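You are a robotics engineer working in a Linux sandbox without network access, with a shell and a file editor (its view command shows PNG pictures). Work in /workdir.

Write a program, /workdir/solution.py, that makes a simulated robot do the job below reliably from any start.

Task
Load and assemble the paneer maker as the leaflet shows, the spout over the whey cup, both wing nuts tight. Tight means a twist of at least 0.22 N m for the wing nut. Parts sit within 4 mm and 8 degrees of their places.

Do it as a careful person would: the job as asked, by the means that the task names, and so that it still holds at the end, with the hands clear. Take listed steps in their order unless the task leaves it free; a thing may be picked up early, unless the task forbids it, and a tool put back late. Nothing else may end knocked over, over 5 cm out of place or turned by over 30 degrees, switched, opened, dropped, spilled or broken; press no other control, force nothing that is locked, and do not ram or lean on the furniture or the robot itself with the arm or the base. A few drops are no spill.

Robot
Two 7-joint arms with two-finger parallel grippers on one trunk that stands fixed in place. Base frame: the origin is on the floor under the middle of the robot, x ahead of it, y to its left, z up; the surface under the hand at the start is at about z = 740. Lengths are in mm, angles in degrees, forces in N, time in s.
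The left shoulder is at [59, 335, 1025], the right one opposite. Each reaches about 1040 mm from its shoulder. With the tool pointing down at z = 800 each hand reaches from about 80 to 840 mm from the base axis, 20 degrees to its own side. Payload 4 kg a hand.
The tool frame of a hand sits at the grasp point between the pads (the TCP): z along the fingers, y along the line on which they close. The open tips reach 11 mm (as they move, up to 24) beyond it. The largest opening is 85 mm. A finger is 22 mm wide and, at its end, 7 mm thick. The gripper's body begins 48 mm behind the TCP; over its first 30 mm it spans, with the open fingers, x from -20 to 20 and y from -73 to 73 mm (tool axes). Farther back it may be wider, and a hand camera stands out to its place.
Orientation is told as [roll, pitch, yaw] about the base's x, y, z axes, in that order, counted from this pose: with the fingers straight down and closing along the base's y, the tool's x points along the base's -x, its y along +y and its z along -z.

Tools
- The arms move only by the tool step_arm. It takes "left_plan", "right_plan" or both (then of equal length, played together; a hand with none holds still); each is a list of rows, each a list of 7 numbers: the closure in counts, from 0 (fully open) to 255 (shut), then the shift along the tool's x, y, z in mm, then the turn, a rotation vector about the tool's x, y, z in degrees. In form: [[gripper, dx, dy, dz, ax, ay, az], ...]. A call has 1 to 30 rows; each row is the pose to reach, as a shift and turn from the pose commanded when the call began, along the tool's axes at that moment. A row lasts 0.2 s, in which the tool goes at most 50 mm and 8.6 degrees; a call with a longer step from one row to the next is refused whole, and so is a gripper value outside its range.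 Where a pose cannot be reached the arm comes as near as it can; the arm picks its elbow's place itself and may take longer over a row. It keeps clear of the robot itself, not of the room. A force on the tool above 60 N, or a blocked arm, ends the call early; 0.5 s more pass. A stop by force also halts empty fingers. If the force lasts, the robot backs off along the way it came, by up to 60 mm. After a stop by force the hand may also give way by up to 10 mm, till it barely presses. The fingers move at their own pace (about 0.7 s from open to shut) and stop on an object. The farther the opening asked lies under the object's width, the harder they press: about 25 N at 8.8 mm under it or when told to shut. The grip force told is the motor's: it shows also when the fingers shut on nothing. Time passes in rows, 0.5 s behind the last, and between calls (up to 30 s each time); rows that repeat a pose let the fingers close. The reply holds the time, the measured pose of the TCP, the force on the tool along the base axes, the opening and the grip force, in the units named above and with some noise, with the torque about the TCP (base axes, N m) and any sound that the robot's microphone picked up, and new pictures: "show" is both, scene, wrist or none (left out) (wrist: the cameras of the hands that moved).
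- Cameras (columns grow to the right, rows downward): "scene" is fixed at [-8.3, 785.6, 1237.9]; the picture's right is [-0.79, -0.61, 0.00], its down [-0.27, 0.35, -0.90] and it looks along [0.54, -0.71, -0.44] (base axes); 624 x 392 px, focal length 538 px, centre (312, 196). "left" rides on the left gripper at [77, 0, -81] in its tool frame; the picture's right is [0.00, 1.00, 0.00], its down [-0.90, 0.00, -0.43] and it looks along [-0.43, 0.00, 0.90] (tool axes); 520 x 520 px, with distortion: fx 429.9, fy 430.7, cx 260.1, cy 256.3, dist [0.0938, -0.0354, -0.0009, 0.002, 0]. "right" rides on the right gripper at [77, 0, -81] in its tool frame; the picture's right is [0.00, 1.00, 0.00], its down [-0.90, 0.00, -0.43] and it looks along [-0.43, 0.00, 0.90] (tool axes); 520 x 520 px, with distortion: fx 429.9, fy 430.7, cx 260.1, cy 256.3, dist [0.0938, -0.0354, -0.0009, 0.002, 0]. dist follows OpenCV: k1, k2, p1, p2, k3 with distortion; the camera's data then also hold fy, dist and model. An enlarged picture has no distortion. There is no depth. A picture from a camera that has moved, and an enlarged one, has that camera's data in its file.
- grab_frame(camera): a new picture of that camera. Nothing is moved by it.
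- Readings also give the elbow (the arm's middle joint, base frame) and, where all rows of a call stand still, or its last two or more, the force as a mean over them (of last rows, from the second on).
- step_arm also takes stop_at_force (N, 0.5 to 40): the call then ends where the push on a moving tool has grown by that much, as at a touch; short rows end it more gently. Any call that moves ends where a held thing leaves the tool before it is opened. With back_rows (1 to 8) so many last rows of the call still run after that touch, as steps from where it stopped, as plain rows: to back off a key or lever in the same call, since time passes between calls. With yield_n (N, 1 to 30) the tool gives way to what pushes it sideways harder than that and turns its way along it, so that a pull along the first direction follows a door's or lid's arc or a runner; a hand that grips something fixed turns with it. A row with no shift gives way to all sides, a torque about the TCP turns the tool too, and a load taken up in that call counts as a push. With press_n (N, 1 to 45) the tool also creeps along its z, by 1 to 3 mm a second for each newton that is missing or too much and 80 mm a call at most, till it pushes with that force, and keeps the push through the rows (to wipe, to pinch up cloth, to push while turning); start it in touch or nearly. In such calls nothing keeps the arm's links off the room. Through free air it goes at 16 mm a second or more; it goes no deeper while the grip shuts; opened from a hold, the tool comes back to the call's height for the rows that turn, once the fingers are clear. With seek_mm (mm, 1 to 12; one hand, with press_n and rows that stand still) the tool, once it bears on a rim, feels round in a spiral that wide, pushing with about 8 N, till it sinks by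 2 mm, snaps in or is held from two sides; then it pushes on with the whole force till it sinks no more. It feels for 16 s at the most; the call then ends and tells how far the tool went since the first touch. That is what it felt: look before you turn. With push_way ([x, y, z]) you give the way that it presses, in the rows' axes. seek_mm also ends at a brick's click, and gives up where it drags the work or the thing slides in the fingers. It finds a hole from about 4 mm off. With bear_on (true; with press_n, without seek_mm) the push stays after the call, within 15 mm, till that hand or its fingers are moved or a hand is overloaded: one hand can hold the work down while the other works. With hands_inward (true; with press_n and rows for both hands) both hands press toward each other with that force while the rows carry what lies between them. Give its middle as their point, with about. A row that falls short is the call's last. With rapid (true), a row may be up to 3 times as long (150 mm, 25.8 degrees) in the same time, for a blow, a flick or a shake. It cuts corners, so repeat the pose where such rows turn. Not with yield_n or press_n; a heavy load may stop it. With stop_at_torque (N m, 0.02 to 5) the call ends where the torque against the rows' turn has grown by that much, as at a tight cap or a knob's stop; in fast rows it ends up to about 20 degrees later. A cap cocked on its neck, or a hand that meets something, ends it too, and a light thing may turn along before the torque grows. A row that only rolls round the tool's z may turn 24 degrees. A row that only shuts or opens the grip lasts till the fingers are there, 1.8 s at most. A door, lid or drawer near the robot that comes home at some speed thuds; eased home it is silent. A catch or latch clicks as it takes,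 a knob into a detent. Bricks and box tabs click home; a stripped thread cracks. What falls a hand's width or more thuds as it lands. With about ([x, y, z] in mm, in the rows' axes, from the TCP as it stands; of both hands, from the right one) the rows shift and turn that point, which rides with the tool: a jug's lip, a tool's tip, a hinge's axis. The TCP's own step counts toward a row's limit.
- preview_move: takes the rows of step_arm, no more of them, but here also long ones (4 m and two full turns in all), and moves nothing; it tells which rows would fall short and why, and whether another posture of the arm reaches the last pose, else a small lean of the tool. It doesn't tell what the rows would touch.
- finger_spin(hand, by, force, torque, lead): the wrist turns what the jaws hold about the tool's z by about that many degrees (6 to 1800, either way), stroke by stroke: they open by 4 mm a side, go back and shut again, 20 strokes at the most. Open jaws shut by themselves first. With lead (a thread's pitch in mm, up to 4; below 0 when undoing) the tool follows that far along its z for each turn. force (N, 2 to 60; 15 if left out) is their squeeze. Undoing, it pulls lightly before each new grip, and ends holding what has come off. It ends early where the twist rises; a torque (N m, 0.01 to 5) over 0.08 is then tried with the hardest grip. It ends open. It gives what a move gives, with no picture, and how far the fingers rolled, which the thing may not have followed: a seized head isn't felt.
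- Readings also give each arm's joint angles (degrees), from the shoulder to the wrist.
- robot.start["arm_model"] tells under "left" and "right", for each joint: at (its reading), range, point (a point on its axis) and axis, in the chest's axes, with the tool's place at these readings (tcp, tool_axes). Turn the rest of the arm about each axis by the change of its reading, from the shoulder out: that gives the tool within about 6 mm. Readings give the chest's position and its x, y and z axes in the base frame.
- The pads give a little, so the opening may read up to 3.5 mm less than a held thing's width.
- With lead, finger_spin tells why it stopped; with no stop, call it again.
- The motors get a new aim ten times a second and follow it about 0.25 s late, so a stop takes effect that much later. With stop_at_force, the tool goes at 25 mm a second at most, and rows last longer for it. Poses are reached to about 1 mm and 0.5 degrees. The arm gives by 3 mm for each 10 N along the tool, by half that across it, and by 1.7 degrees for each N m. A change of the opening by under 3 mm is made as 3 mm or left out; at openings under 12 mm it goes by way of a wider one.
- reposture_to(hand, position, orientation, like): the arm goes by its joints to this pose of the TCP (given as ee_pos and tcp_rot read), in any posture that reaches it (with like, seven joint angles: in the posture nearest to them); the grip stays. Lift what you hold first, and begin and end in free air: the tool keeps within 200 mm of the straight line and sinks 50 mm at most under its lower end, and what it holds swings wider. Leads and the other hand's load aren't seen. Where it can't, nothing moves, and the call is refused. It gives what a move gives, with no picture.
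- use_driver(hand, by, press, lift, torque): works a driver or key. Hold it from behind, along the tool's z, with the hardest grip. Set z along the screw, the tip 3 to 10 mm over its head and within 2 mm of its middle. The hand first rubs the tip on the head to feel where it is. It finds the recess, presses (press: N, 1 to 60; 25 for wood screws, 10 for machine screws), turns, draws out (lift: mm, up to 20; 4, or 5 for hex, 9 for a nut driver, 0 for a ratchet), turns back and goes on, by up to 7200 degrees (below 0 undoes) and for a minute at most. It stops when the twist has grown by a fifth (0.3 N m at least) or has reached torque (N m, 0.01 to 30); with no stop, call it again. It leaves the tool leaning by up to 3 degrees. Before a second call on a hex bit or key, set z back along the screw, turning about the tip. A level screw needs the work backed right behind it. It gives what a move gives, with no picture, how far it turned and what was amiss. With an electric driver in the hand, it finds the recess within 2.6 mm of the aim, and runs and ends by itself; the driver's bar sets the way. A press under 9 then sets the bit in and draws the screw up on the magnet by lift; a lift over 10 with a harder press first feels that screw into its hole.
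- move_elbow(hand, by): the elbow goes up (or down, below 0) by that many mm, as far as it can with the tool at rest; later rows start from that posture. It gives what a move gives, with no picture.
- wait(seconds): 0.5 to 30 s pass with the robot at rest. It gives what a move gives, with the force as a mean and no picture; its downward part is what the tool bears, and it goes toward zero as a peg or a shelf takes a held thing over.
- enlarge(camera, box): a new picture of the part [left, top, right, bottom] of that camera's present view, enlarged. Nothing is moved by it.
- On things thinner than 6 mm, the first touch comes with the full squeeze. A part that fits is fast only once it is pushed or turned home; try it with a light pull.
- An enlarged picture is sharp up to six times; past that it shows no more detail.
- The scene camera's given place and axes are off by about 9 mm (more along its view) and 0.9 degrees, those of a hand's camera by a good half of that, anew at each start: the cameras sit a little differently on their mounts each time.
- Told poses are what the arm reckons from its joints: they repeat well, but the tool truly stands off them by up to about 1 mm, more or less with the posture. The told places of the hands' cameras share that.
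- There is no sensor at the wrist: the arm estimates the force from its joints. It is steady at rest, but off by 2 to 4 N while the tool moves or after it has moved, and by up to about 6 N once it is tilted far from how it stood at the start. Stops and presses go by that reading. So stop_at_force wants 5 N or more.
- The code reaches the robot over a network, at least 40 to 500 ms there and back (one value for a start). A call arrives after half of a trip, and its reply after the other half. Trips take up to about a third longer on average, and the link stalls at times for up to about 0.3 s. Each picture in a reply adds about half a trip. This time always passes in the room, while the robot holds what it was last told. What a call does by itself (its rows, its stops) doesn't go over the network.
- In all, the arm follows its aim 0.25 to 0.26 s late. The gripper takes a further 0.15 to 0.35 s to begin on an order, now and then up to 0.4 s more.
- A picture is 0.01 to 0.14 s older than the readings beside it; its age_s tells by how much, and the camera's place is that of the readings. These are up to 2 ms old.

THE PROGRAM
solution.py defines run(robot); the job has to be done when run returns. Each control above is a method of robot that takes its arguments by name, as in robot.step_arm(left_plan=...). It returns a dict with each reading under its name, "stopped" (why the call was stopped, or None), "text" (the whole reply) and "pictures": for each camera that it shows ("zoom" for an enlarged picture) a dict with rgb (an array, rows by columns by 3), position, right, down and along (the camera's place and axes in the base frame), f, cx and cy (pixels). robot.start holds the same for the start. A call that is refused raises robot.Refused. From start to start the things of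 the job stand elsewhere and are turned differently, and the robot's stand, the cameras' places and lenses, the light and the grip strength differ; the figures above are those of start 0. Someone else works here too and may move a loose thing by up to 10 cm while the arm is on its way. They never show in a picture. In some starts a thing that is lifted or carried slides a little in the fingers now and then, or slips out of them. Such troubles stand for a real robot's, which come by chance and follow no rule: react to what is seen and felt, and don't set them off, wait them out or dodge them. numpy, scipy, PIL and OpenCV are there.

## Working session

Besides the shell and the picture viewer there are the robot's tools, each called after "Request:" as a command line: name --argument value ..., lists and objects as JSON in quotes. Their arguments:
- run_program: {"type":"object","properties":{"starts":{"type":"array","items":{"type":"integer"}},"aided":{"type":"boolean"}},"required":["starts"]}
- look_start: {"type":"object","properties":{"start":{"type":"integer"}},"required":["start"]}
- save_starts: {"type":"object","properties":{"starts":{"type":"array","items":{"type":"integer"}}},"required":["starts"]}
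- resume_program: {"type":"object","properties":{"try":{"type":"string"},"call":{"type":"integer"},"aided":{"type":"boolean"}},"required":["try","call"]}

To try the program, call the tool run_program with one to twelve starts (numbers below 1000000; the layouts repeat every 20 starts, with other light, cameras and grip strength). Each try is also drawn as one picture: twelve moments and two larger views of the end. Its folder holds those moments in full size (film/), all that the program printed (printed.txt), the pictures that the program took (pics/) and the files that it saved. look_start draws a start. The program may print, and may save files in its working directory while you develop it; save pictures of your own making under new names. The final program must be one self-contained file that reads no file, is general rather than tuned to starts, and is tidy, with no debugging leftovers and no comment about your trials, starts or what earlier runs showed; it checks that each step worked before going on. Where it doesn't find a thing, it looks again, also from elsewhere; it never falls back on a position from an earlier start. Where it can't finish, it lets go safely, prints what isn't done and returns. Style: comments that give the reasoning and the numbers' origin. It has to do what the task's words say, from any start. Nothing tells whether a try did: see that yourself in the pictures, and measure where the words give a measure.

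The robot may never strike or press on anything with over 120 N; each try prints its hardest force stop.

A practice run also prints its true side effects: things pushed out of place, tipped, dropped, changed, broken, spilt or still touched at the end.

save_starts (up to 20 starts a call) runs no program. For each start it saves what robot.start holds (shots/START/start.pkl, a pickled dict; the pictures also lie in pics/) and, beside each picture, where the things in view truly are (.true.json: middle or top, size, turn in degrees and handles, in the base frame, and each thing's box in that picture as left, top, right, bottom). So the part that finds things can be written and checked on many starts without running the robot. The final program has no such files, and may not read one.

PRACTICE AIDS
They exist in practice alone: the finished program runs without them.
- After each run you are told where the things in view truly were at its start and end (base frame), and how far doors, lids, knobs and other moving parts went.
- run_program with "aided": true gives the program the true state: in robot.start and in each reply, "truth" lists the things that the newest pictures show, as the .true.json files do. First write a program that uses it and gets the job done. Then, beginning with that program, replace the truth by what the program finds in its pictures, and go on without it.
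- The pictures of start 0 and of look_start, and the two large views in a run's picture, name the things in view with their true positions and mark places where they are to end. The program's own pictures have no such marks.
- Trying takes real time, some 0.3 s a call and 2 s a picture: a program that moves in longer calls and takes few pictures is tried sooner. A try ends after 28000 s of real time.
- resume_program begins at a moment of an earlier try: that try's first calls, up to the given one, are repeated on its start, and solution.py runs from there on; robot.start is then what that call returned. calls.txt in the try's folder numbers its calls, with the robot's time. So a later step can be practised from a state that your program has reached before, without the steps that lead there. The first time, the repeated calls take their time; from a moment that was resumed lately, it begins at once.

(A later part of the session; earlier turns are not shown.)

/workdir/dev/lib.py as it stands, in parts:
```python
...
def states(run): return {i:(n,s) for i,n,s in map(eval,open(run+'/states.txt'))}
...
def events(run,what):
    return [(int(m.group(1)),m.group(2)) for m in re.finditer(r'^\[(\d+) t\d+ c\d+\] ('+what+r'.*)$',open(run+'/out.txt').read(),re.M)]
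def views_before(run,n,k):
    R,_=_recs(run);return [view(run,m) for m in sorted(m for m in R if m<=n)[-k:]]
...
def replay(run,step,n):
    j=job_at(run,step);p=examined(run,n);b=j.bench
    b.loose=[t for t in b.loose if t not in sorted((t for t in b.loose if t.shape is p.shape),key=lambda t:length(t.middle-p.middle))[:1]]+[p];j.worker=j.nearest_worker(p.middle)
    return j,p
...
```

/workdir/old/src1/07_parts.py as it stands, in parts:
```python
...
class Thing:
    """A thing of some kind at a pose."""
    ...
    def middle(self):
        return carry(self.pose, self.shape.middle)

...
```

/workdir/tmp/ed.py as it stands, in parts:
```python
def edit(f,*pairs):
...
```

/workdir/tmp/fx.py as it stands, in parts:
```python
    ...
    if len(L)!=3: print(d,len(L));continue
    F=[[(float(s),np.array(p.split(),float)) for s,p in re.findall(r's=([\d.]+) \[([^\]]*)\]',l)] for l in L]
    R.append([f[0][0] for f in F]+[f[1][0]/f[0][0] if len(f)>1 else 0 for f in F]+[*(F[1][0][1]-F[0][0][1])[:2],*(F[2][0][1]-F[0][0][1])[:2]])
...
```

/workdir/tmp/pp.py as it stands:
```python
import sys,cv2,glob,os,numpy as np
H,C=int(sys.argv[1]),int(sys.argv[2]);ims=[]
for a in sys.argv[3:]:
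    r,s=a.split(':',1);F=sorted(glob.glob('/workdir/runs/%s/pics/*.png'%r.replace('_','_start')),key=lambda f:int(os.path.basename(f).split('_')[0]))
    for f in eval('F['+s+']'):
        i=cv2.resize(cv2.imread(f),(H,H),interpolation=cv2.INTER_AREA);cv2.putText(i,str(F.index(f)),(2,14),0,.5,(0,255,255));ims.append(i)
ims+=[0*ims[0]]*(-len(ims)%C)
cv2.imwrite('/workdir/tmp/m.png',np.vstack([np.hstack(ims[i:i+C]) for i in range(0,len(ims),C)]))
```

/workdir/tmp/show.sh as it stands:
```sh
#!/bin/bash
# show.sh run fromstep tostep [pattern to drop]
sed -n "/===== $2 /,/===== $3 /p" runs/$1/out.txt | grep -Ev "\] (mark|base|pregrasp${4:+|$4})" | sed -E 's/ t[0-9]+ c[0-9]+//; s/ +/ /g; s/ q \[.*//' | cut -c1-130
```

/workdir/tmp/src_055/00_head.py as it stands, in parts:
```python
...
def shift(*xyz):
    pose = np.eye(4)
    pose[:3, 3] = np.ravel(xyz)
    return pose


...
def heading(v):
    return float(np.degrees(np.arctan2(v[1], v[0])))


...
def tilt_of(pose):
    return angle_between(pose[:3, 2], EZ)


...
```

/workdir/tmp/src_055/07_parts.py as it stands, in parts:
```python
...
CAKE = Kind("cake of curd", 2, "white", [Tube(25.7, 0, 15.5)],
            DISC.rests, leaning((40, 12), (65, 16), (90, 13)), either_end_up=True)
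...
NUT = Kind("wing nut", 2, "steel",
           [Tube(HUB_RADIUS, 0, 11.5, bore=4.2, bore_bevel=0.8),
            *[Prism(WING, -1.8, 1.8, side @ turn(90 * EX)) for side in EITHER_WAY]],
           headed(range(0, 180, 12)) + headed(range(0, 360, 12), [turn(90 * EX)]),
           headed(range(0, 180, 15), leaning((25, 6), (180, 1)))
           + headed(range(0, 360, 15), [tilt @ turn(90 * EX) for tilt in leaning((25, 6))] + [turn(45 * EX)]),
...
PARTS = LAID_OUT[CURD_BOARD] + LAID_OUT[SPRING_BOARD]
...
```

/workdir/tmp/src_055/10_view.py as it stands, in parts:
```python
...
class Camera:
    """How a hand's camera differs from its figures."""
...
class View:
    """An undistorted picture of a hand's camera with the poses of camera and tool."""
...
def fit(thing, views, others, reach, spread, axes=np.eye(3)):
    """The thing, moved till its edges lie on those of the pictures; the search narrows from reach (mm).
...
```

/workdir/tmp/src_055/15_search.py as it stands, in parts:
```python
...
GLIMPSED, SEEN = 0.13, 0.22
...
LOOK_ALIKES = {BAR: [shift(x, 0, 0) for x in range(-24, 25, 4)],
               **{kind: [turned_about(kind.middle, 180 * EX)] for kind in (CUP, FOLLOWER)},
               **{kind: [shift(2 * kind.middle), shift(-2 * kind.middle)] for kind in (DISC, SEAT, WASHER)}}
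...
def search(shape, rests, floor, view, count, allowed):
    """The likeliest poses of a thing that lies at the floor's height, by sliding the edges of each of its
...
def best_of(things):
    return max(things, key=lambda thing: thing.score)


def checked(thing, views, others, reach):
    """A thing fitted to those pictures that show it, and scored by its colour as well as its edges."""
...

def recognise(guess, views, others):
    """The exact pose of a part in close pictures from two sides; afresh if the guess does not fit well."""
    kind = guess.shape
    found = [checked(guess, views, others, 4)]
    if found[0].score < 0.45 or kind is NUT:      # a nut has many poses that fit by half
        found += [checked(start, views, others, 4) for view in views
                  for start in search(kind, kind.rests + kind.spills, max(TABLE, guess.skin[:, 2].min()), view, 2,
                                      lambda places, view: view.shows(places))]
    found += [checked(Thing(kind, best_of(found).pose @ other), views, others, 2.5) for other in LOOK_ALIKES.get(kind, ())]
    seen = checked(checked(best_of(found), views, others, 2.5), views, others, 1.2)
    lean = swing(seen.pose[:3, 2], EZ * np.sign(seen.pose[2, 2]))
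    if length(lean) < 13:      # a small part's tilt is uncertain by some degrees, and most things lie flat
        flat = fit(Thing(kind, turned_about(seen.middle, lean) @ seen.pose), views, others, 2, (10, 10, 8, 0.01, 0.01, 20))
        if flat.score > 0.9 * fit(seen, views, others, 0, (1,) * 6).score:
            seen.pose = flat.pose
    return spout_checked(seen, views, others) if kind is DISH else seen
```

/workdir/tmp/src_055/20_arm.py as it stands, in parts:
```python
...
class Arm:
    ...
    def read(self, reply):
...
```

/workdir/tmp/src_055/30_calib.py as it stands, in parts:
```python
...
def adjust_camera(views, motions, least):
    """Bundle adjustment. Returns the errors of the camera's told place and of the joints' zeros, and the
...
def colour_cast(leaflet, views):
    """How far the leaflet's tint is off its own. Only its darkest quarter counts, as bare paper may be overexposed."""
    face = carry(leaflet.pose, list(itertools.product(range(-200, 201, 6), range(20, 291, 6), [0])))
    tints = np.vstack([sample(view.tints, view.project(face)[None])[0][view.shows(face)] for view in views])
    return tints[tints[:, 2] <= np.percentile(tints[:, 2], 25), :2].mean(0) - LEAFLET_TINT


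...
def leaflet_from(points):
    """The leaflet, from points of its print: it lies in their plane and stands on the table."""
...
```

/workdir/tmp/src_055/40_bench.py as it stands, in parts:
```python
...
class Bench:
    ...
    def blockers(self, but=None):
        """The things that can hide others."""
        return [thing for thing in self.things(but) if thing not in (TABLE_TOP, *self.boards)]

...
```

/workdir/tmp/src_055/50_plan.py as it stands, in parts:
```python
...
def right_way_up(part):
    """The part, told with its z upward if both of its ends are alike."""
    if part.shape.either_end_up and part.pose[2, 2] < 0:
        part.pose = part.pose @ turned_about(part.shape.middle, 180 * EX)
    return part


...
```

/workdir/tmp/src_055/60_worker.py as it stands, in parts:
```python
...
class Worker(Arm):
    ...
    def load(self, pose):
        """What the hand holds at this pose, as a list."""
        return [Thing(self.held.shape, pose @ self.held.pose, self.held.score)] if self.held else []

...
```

View /workdir/tmp/m.png

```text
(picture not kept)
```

```bash
cd /workdir; python3 tmp/pp.py 380 4 055_339:88:93 055_339:96:97 055_339:100:101 055_339:108:109; for r in 048_start259 047_start241; do tmp/show.sh $r 3 6 | grep -E "cake|plan|grip|lower|Trying"; done
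```

```text
[156] step ===== 3 cake of curd
[160] examine cake of curd s=0.54 [371.6 134.2 754.5] tilt 18 moved [-1.15 -0.11 0.24] gap -0.7
[160] plan left cost 2.6 direct H [-1.69 0. 24.43] lean 10 tilts 12 10 sweep 6.0
[170] grip left 0.0 w 47.3 g 2.3 miss [-0.43 0.05 0.49] F [-0.1 -0.1 -1.7]
[174] hold cake of curd s=0.46 d [ 0.37 -0.01 0.05] r [-0.05 0.51 -0.08]
[176] lower (0, 0) left 0.0 of 4 miss [0.44 0.42 0.27] F [ 0.9 0.1 -1.2] 
[185] inspect cake of curd s=0.49 off [ 1.41 -0.48 -1.9 ] tilt 0.0
[189] plan left cost 0.9 direct H [ 7.82 0. 21.61] lean 10 tilts 10 10 sweep 6.0
[194] grip left 0.0 w 53.5 g 31.3 miss [-0.33 0.01 -0.06] F [ 0.3 1. -1.6]
[200] lower (0, 0) left 0.0 of 2 miss [0.36 0.41 0.55] F [-0.2 -0.2 -2.5] 
[209] step ===== 5 cake of curd
[213] examine cake of curd s=0.75 [659.4 240.2 755.4] tilt 21 moved [0.39 0.79 3.14] gap -1.0
[213] plan left cost 0.6 direct H [ 1.69 0. 24.43] lean 10 tilts 13 10 sweep 6.0
Trying again: the cake of curd is no longer where it was.
[221] examine cake of curd s=0.07 [676.7 240.4 750.7] tilt 26 moved [17.26 0.18 -4.72] gap -7.5
Trying again: the cake of curd is not where it seemed to be.
 cake of curd s=0.83 [724.8 261.9 745.5] tilt 5 gap -4.5
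[229] examine cake of curd s=0.63 [724.4 261.3 747. ] tilt 0 moved [-0.45 -0.55 1.45] gap -0.8
[229] plan left cost 0.0 direct H [-0. 0. 24.57] lean 0 tilts 0 0 sweep 6.0
[235] grip left 0.0 w 47.3 g 2.2 miss [-0.25 0.65 0.07] F [-0.2 -0.6 -1.4]
[239] hold cake of curd s=0.50 d [-0.32 -0. -0.01] r [-0.02 0.42 -0.02]
[241] lower (0, 0) left 0.0 of 2 miss [-0.02 -0.02 0.9 ] F [-0.2 0.2 -2. ] 
[250] inspect cake of curd s=0.60 off [ 0.23 -0.53 -0.6 ] tilt 0.0
[170] step ===== 3 cake of curd
[174] examine cake of curd s=0.53 [421.9 456.5 756.8] tilt 0 moved [-0.35 0.59 -0.14] gap -0.9
[174] plan left cost 1.2 direct H [-0. 0. 24.57] lean 0 tilts 0 0 sweep 6.0
[180] grip left 0.0 w 47.4 g 2.3 miss [-0.15 -0.3 -0.66] F [-0.7 -0.7 1.7]
[184] hold cake of curd s=0.49 d [-0.87 -0.03 0. ] r [-0.12 1.26 0. ]
[186] lower (0, 0) left 0.0 of 4 miss [-0.28 -0.04 0.1 ] F [ 0. -0.1 0.8] 
[195] inspect cake of curd s=0.55 off [-0.24 -0.33 -0.48] tilt 0.0
[200] plan left cost 2.8 direct H [ 0.82 0. 21.61] lean 10 tilts 10 10 sweep 6.0
[207] grip left 0.0 w 53.1 g 35.4 miss [ 0.49 -0.14 0.35] F [0.3 0.5 1.5]
[213] lower (0, 0) left 0.0 of 2 miss [ 0.56 -0.3 0.34] F [0.6 0.4 1.8] 
[222] step ===== 5 cake of curd
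[226] examine cake of curd s=0.56 [326.1 269.9 756.6] tilt 0 moved [-0.06 0.2 1.46] gap -1.2
[226] plan left cost 1.4 direct H [ 1.69 0. 24.43] lean 10 tilts 10 10 sweep 6.0
[232] grip left 0.0 w 47.4 g 2.1 miss [-0.46 0.37 0.82] F [0.1 0.1 2.5]
[235] hold cake of curd s=0.49 d [-0.5 0.08 -0.01] r [-0.13 1. 0.04]
[237] lower (0, 0) left 0.0 of 2 miss [0.18 0.14 0.45] F [ 0. -0.2 2. ] 
[246] inspect cake of curd s=0.54 off [ 0.54 -0.34 -0.12] tilt 3.0
```

View /workdir/tmp/m.png

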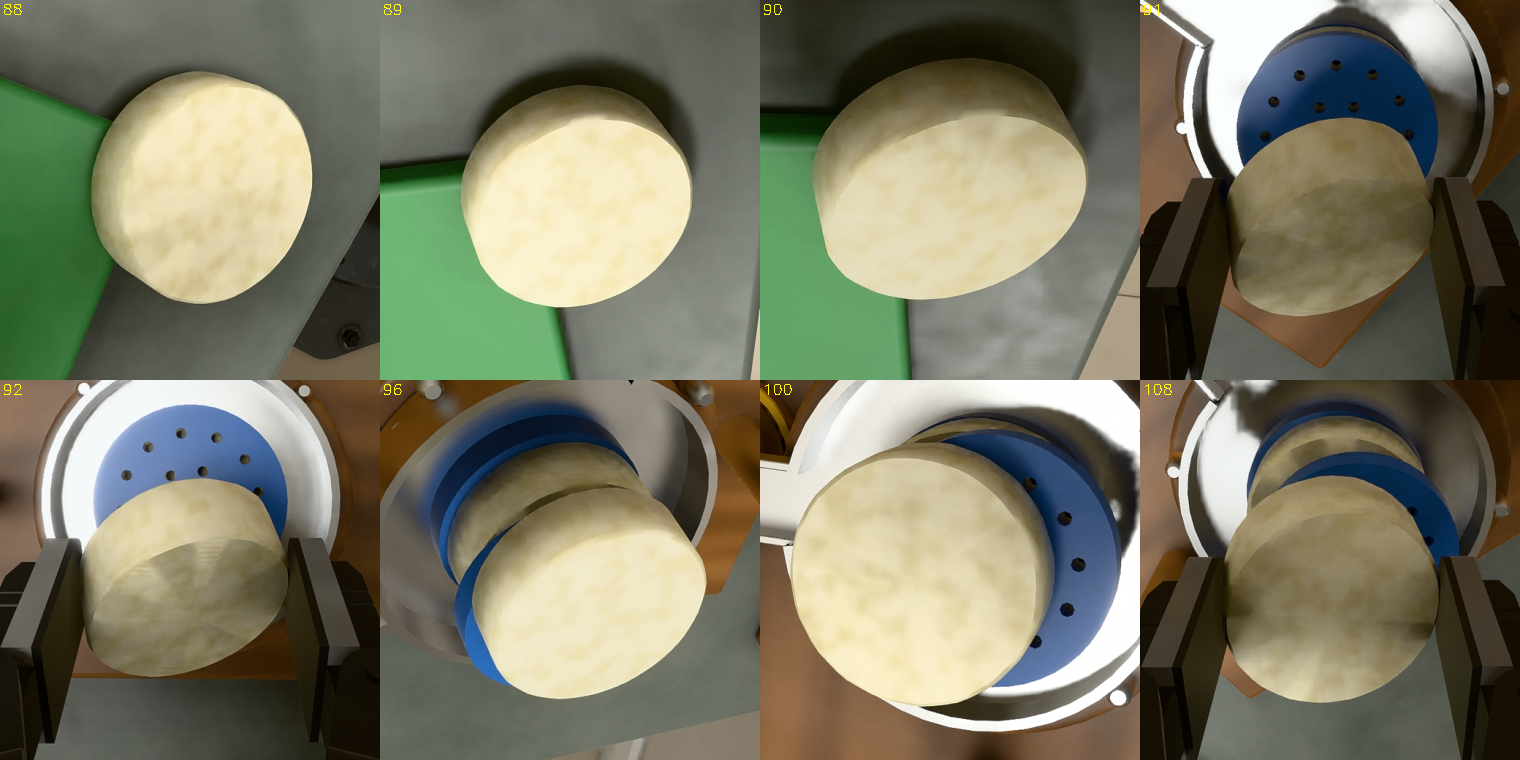

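```bash
cd /workdir && cat src/30_calib.py; grep -n "CAKE\|DISC" src/07_parts.py; grep -n "def leaning" -A12 src/*.py | cut -d- -f3- | head -40; cat runs/055_start339/pics/$(ls runs/055_start339/pics | grep json | sed -n 10p)
```

```text
# ---------------------------------------------------------------- calibration

CLEAR_HEIGHT = 1060.0     # TCP height that clears posts (212 over the table) and leaflet (275)
LEAFLET_TINT = 0.13, -0.28      # of its dark print, as View.tints has it for an average camera


def aimed_at(target, direction, distance, roll):
    """The tool pose whose camera looks at the target along a direction."""
    camera = turn(swing(-EZ, direction)) @ turn(roll * EZ) @ FINGERS_DOWN @ turn(90 * EZ)
    camera[:3, 3] = target - distance * unit(direction)
    return camera @ inverse(MOUNT)


def match_features(views, least):
    """Image directions (points, views, 2) of the features that at least so many views share; NaN: unseen."""
    sift, matcher = cv2.SIFT_create(1200, enable_precise_upscale=True), cv2.BFMatcher()
    pixels, marks = [], []
    for view in views:
        keys, described = sift.detectAndCompute(cv2.cvtColor(view.rgb, cv2.COLOR_RGB2GRAY), None)
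        pixels.append(np.array([key.pt for key in keys]))
        marks.append(described)
    tracks = {}
    for i, j in itertools.combinations(range(len(views)), 2):
        if min(len(pixels[i]), len(pixels[j])) < 2:
            continue
        for best, second in matcher.knnMatch(marks[i], marks[j], k=2):
            if best.distance > 0.7 * second.distance:
                continue
            a, b = (i, best.queryIdx), (j, best.trainIdx)
            across = unit(np.cross(views[i].rays(pixels[i][a[1]]), views[j].rays(pixels[j][b[1]])))
            if abs(across @ (views[i].eye - views[j].eye)) < 25:     # true rays pass close by each other
                joined = tracks.get(a, frozenset([a])) | tracks.get(b, frozenset([b]))
                tracks.update(dict.fromkeys(joined, joined))
    tracks = [t for t in set(tracks.values()) if len(t) == len(dict(t)) >= least]
    seen = np.full((len(tracks), len(views), 2), np.nan)
    for row, track in zip(seen, tracks):
        for i, k in track:
            row[i] = (pixels[i][k] - views[i].centre) / views[i].focal
    return seen


def adjust_camera(views, motions, least):
    """Bundle adjustment. Returns the errors of the camera's told place and of the joints' zeros, and the
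    features' places. motions: how the joints moved the hand at each view."""
    seen = match_features(views, least)
    # The mount is off by some 5 mm, more along its view, and 0.5 degrees. The joints' zeros put the tool
    # off by about 1 mm, which is 0.08 degrees at arm's length. A single pose is steady to 0.1 mm.
    spread = np.r_[5.0, 5.0, 10.0, [0.5] * 3, [0.08] * 7, ([0.1] * 3 + [0.015] * 3) * len(views)]

    def misses(x):
        shown = ~np.isnan(seen[..., 0])
        cameras = np.array([shift_and_turn(x[6:13] @ motion) @ view.told @ shift_and_turn(x[:6] + own)
                            for view, motion, own in zip(views, motions, x[13:].reshape(-1, 6))])
        axes, eyes = cameras[:, :3, :3], cameras[:, :3, 3]
        flat = np.nan_to_num(seen)
        rays = unit(np.einsum("vij,nvj->nvi", axes, np.dstack([flat, np.ones(shown.shape)])))
        across = (np.eye(3) - rays[..., None] * rays[..., None, :]) * shown[..., None, None]
        points = np.linalg.solve(across.sum(1) + 1e-9 * np.eye(3), np.einsum("nvij,vj->ni", across, eyes)[..., None])[..., 0]
        local = np.einsum("vji,nvj->nvi", axes, points[:, None] - eyes)
        return FOCAL * (local[..., :2] / local[..., 2:] - flat) * shown[..., None], points

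    x = np.zeros(len(spread))
    for limit in (30, 3, 1, 0.6):      # pixels; good features miss by 0.2
        if len(seen) >= 20:
            seen = seen[np.abs(misses(x)[0]).max((1, 2)) < limit]
        if len(seen) < 20:
            raise Setback("too few features to calibrate the camera")
        shown = ~np.isnan(seen)
        x = least_squares(lambda x: np.r_[misses(x)[0][shown] / 0.3, x / spread], x,
                          x_scale=spread, loss="soft_l1", f_scale=3, max_nfev=12).x
    return x[:6], x[6:13], misses(x)[1]


def calibration_poses(arm, target, count):
    """Reachable poses high over the work that look at the target in the most different ways."""
    outward = heading(target - arm.shoulder * [1, 0.5, 1])
    poses = np.array([aimed_at(target, level(outward + side) - np.tan(np.radians(down)) * EZ, distance, roll)
                      for side, down, distance, roll in itertools.product(
                          (-36, -18, 0, 18, 36), (30, 45, 60), (380, 460), range(0, 360, 20))])
    joints = arm.posture(poses)
    poses = poses[(arm.leeway(poses) > 0) & (poses[:, 2, 3] > CLEAR_HEIGHT) & (np.abs(joints[:, 4]) < 100)
                  & (arm.sign * poses[:, 1, 3] > -150) & (joints[:, 0] < 55)]
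    if len(poses) < count:
        raise Setback("the leaflet is out of sight")
    apart = np.linalg.norm(poses[:, None, :3, :3] - poses[None, :, :3, :3], axis=(2, 3))
    apart += np.linalg.norm(poses[:, None, :3, 3] - poses[None, :, :3, 3], axis=2) / 200
    chosen = [int(apart.sum(1).argmax())]
    while len(chosen) < count:
        chosen.append(int(apart[chosen].min(0).argmax()))
    return sorted(poses[chosen], key=lambda pose: arm.posture(pose)[0, 6])


def colour_cast(leaflet, views):
    """How far the leaflet's tint is off its own. Only its darkest quarter counts, as bare paper may be overexposed."""
    face = carry(leaflet.pose, list(itertools.product(range(-200, 201, 6), range(20, 291, 6), [0])))
    tints = np.vstack([sample(view.tints, view.project(face)[None])[0][view.shows(face)] for view in views])
    return tints[tints[:, 2] <= np.percentile(tints[:, 2], 25), :2].mean(0) - LEAFLET_TINT


def calibrate(arm):
    """Find the errors of camera and joints, and the camera's tint, from the leaflet. Returns points of its print."""
    views, motions, offsets = [], [], []

    def look_from(poses):
        for pose in poses:
            if arm.reposture(pose):
                told = arm.pose[:3, 3]
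                views.append(arm.look())
                motions.append(arm.joint_motions())
                offsets.append(views[-1].tool[:3, 3] - told)

    for aside in (0, 90, -90):
        # Two looks across the table show roughly where the leaflet stands.
        look_from(shift(520, arm.sign * (y + aside), 1120) @ turn(-arm.sign * y / 10 * EZ) @ turn(-25 * EY)
                  @ FINGERS_DOWN @ turn(-arm.sign * 30 * EZ) for y in (190, 90))
        with contextlib.suppress(Setback):
            look_from(calibration_poses(arm, np.median(adjust_camera(views, motions, 2)[2], 0), 6)[::-1])
            error, zero_errors, points = adjust_camera(views, motions, 3)
            break
    else:
        raise Setback("the leaflet is nowhere to be seen")
    cast = colour_cast(leaflet_from(points), views)
    look_from([arm.parking])      # a quite different direction tells the camera's offset from its seat
    rates = np.vstack([np.hstack([np.eye(3), view.told[:3, :3]]) for view in views])
    offset, seat = np.linalg.lstsq(rates, np.ravel(offsets), rcond=None)[0].reshape(2, 3)
    arm.camera, arm.zero_errors = Camera(offset, seat, error, cast), zero_errors
    return points


def leaflet_from(points):
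    """The leaflet, from points of its print: it lies in their plane and stands on the table."""
    points = points[points[:, 2] > TABLE + 25]
    trios = points[np.random.default_rng(0).integers(len(points), size=(200, 3))]
    normals = unit(np.cross(trios[:, 1] - trios[:, 0], trios[:, 2] - trios[:, 0]))
    near = np.abs(normals @ points.T - (normals * trios[:, 0]).sum(1, keepdims=True)) < 3
    points = points[near[(near.sum(1) * normals.any(1)).argmax()]]
    middle = points.mean(0)
    normal = np.linalg.svd(points - middle, full_matrices=False)[2][2]
    normal *= np.sign(normal[2])
    right = unit(np.cross(EZ, normal))
    up = np.cross(normal, right)
    pose = shift(middle + right * np.percentile((points - middle) @ right, (1, 99)).mean()
                 + up * (TABLE - middle[2]) / up[2])
    pose[:3, :3] = np.column_stack([right, up, normal])
    return Thing(LEAFLET, pose)
59:DISC = Kind("drain disc", 2, "blue", [Tube(26.8, 0, 8)],
61:CAKE = Kind("cake of curd", 2, "white", [Tube(25.7, 0, 15.5)],
62:            DISC.rests, leaning((40, 12), (65, 16), (90, 13)), either_end_up=True)
84:LAID_OUT = {CURD_BOARD: [DISH, HOOP, FOLLOWER, DISC, CAKE], SPRING_BOARD: [BAR, CUP, SPRING, SEAT, WASHER, NUT]}
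src/07_parts.py:16:def leaning(*rings):
    """Orientations of a round part: for each (tilt, count), so many directions of that tilt."""
    return [turn(tilt * way) for tilt, count in rings for way in level(np.arange(count) * 360 / count)]


def headed(headings, firsts=(np.eye(4),)):
    return [turn(a * EZ) @ first for first in firsts for a in headings]


ALL_ROUND = np.array(headed(np.arange(0, 360, 7.5)))
EITHER_WAY = np.array(headed((0, 180)))
ONE_WAY = np.array(headed((0,)))

{"position": [679.4, 219.8, 1192.8], "right": [0.9225, 0.2276, 0.3117], "down": [0.0939, -0.9158, 0.3906], "along": [0.3744, -0.331, -0.8662], "f": 442.0, "cx": 260.9, "cy": 256.0, "age_s": 0.035}
```

```bash
cd /workdir && export OMP_NUM_THREADS=1 OPENBLAS_NUM_THREADS=1 && sed -n 59,62p src/07_parts.py && grep -q raw_view dev/lib.py || cat >> dev/lib.py <<'E'
def raw_view(run,i,cam,w=85):
    f=sorted(glob.glob(run+'/pics/*.png'),key=lambda f:int(os.path.basename(f).split('_')[0]))[i]
    return View(dict(json.load(open(f[:-3]+'json')),rgb=cv2.imread(f)[:,:,::-1]),cam,w,np.eye(4))
@functools.cache
def raw_cam(run,side):
    V=[raw_view(run,i,Camera()) for i in (range(3,11) if side=='left' else range(16,24))]
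    e,_,pts=adjust_camera(V,[np.zeros((7,6))]*len(V),3)
    return Camera(error=e,cast=colour_cast(leaflet_from(pts),V))
E
cat > tmp/d4.py <<'E'
exec(open('/workdir/dev/lib.py').read())
run='/workdir/runs/055_start339';cam=raw_cam(run,'left')
V=[raw_view(run,i,cam) for i in (88,89)];P=raw_view(run,90,cam,63)
def d(t): t=right_way_up(t);return '%.2f %s tilt %.0f dir %.0f'%(t.score,t.middle.round(1),tilt_of(t.pose),heading(t.pose[:,2]))
rng=np.random.default_rng(0)
for k in range(3):
  for r in CAKE.rests:
    g=Thing(CAKE,shift(np.array([372,134,755])+rng.normal(0,2,3))@r@shift(-CAKE.middle))
    s=recognise(g,V,[]);print(d(checked(g,V,[],4)),'|',d(s),'| pre %.2f'%fit(s,[P],[],2.5,(2,2,.1,1,1,2)).score)
E
python3 tmp/d4.py
```

```text
DISC = Kind("drain disc", 2, "blue", [Tube(26.8, 0, 8)],
            leaning((0, 1), (18, 8)), leaning((40, 12), (65, 16)), either_end_up=True)
CAKE = Kind("cake of curd", 2, "white", [Tube(25.7, 0, 15.5)],
            DISC.rests, leaning((40, 12), (65, 16), (90, 13)), either_end_up=True)
0.27 [372.7 133.9 753.4] tilt 4 dir -41 | 0.58 [370.9 133.8 755.4] tilt 19 dir -178 | pre 0.55
0.29 [371.3 133.1 751.6] tilt 13 dir -88 | 0.35 [370.9 133.7 754.9] tilt 29 dir -84 | pre 0.23
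0.31 [371.2 134.5 754.1] tilt 19 dir -22 | 0.34 [370.9 133.8 754.9] tilt 29 dir -83 | pre 0.22
0.32 [371.2 134.5 754. ] tilt 19 dir -22 | 0.34 [370.9 133.8 754.9] tilt 29 dir -83 | pre 0.22
0.26 [371.5 133.4 753. ] tilt 13 dir 22 | 0.34 [370.9 133.8 754.9] tilt 29 dir -83 | pre 0.22
0.28 [371.1 133.6 752.9] tilt 11 dir 34 | 0.34 [370.9 133.8 754.9] tilt 29 dir -83 | pre 0.22
0.55 [371.  134.  755.3] tilt 18 dir -180 | 0.58 [370.9 133.8 755.5] tilt 19 dir -178 | pre 0.56
0.55 [371.  134.  755.3] tilt 18 dir -180 | 0.57 [370.9 133.8 755.5] tilt 19 dir -178 | pre 0.56
0.27 [371.6 134.  751. ] tilt 7 dir -37 | 0.34 [370.9 133.8 754.9] tilt 29 dir -83 | pre 0.22
0.51 [371.6 133.8 755. ] tilt 14 dir -171 | 0.57 [370.9 133.8 755.5] tilt 19 dir -178 | pre 0.56
0.35 [370.9 133.8 754.9] tilt 28 dir -83 | 0.35 [370.9 133.7 754.8] tilt 29 dir -84 | pre 0.24
0.31 [371.2 134.5 754.2] tilt 19 dir -23 | 0.34 [370.9 133.8 754.8] tilt 29 dir -83 | pre 0.23
0.31 [371.2 134.5 754.1] tilt 19 dir -22 | 0.34 [370.9 133.7 754.9] tilt 29 dir -84 | pre 0.23
0.26 [371.6 133.5 753.2] tilt 12 dir 15 | 0.34 [370.9 133.7 754.7] tilt 29 dir -83 | pre 0.23
0.28 [371.2 133.5 753.3] tilt 11 dir 30 | 0.35 [370.9 133.8 754.9] tilt 29 dir -84 | pre 0.23
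0.55 [371.  133.9 755.4] tilt 18 dir -180 | 0.57 [370.9 133.8 755.5] tilt 19 dir -178 | pre 0.56
0.55 [371.  134.  755.3] tilt 18 dir -180 | 0.57 [370.9 133.8 755.5] tilt 19 dir -178 | pre 0.56
0.58 [370.9 133.8 755.5] tilt 19 dir -178 | 0.57 [370.9 133.8 755.5] tilt 19 dir -179 | pre 0.56
0.51 [371.6 133.8 755. ] tilt 15 dir -171 | 0.58 [370.9 133.8 755.5] tilt 19 dir -178 | pre 0.55
0.29 [371.7 132.9 752.2] tilt 17 dir -105 | 0.34 [370.9 133.8 754.9] tilt 29 dir -83 | pre 0.22
0.30 [371.1 134.4 754.3] tilt 18 dir -24 | 0.31 [371.1 134.5 754.1] tilt 19 dir -23 | pre 0.19
0.32 [371.2 134.5 754. ] tilt 19 dir -22 | 0.34 [370.9 133.8 754.9] tilt 29 dir -83 | pre 0.22
0.27 [371.4 133.3 754. ] tilt 11 dir 19 | 0.35 [370.9 133.7 754.9] tilt 29 dir -83 | pre 0.22
0.50 [371.2 134.2 755.1] tilt 17 dir 178 | 0.57 [371.  133.8 755.5] tilt 19 dir -178 | pre 0.57
0.55 [371.  134.  755.3] tilt 18 dir -180 | 0.57 [370.9 133.8 755.5] tilt 19 dir -178 | pre 0.57
0.58 [370.9 133.8 755.5] tilt 19 dir -178 | 0.57 [370.9 133.8 755.5] tilt 19 dir -178 | pre 0.57
0.57 [371.  133.9 755.4] tilt 19 dir -179 | 0.57 [370.9 133.8 755.4] tilt 19 dir -179 | pre 0.56
```

```bash
cd /workdir && export OMP_NUM_THREADS=1 OPENBLAS_NUM_THREADS=1 && cat > tmp/e1.py <<'E'
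import sys; sys.path.insert(0,'/workdir/tmp'); from ed import edit
edit('15_search',
'''GLIMPSED, SEEN = 0.13, 0.22
''','''GLIMPSED, SEEN = 0.13, 0.22
CLEARLY_SEEN = 0.45      # a true thing at a wrong pose stays under this
''',
'''    if found[0].score < 0.45 or kind is NUT:''','''    if found[0].score < CLEARLY_SEEN or kind is NUT:''',
'''    found += [checked(Thing(kind, best_of(found).pose @ other), views, others, 2.5) for other in LOOK_ALIKES.get(kind, ())]
''','''    if GLIMPSED < best_of(found).score < CLEARLY_SEEN:      # the search gives one pose to a spot, but several tilts fit
        poses = shift(best_of(found).middle) @ np.array(kind.rests) @ shift(-kind.middle)
        found += [checked(Thing(kind, pose), views, others, 4) for pose in poses]
    found += [checked(Thing(kind, best_of(found).pose @ other), views, others, 2.5) for other in LOOK_ALIKES.get(kind, ())]
''')
E
grep -q CLEARLY src/15_search.py || python3 tmp/e1.py; python3 tmp/d4.py | cut -d'|' -f2 | awk '{print $1,$(NF-2),$NF}' | sort | uniq -c
cat > tmp/d5.py <<'E'
exec(open('/workdir/dev/lib.py').read())
print({k.name:len(k.rests) for k in PARTS})
src=open('/workdir/tmp/src_055/15_search.py').read();exec(src[src.index('def recognise'):].replace('def recognise','def old'))
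def d(t): t=right_way_up(t);return '%.2f %s t%.0f d%.0f'%(t.score,t.middle.round(0),tilt_of(t.pose),heading(t.pose[:,2]))
N=0
for run in sorted(glob.glob('/workdir/runs/'+sys.argv[1]+'_start*')):
    S=states(run)
    for n,l in events(run,'examine'):
        s=float(re.search(r's=([\d.]+)',l).group(1))
        if not .13<s<.46: continue
        step=max(i for i in S if S[i][0]<=n);j,p=replay(run,step,n);V=views_before(run,n,2);O=j.bench.blockers(p)
        a=old(p,V,O);t=time.time();b=recognise(p,V,O);t=time.time()-t;N+=1
        if abs(a.score-b.score)>.025 or abs(s-b.score)>.1: print(run[-12:],n,p.shape.name,'run',s,re.search(r'tilt \d+',l).group(0),'|',d(a),'|',d(b),'%.0fs'%t,flush=True)
print(N)
E
(timeout 400 python3 tmp/d5.py '04[78]' > tmp/a.txt 2>&1 &); timeout 400 python3 tmp/d5.py '04[23]' > tmp/b.txt 2>&1; sleep 20; cat tmp/a.txt tmp/b.txt
```

```text
     10 0.57 19 -178
     10 0.57 19 -179
      6 0.58 19 -178
      1 0.58 19 -179
{'drip dish': 150, 'cheese hoop': 19, 'follower': 19, 'drain disc': 9, 'cake of curd': 9, 'press bar': 45, 'whey cup': 9, 'press spring': 34, 'spring seat': 37, 'thick washer': 37, 'wing nut': 45}
042_start205 574 thick washer run 0.16 tilt 66 | 0.26 [ 628. -103.  761.] t87 d98 | 0.35 [ 625. -102.  751.] t79 d-81 1s
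042_start205 590 thick washer run 0.31 tilt 86 | 0.24 [483. -14. 773.] t89 d-168 | 0.00 [479. -11. 753.] t80 d7 2s
042_start207 465 thick washer run 0.36 tilt 75 | 0.69 [ 759. -297.  750.] t63 d0 | 0.69 [ 759. -297.  750.] t63 d0 0s
Traceback (most recent call last):
  File "/workdir/tmp/d5.py", line 7, in <module>
    S=states(run)
  File "<string>", line 14, in states
FileNotFoundError: [Errno 2] No such file or directory: '/workdir/runs/042_start212/states.txt'
```

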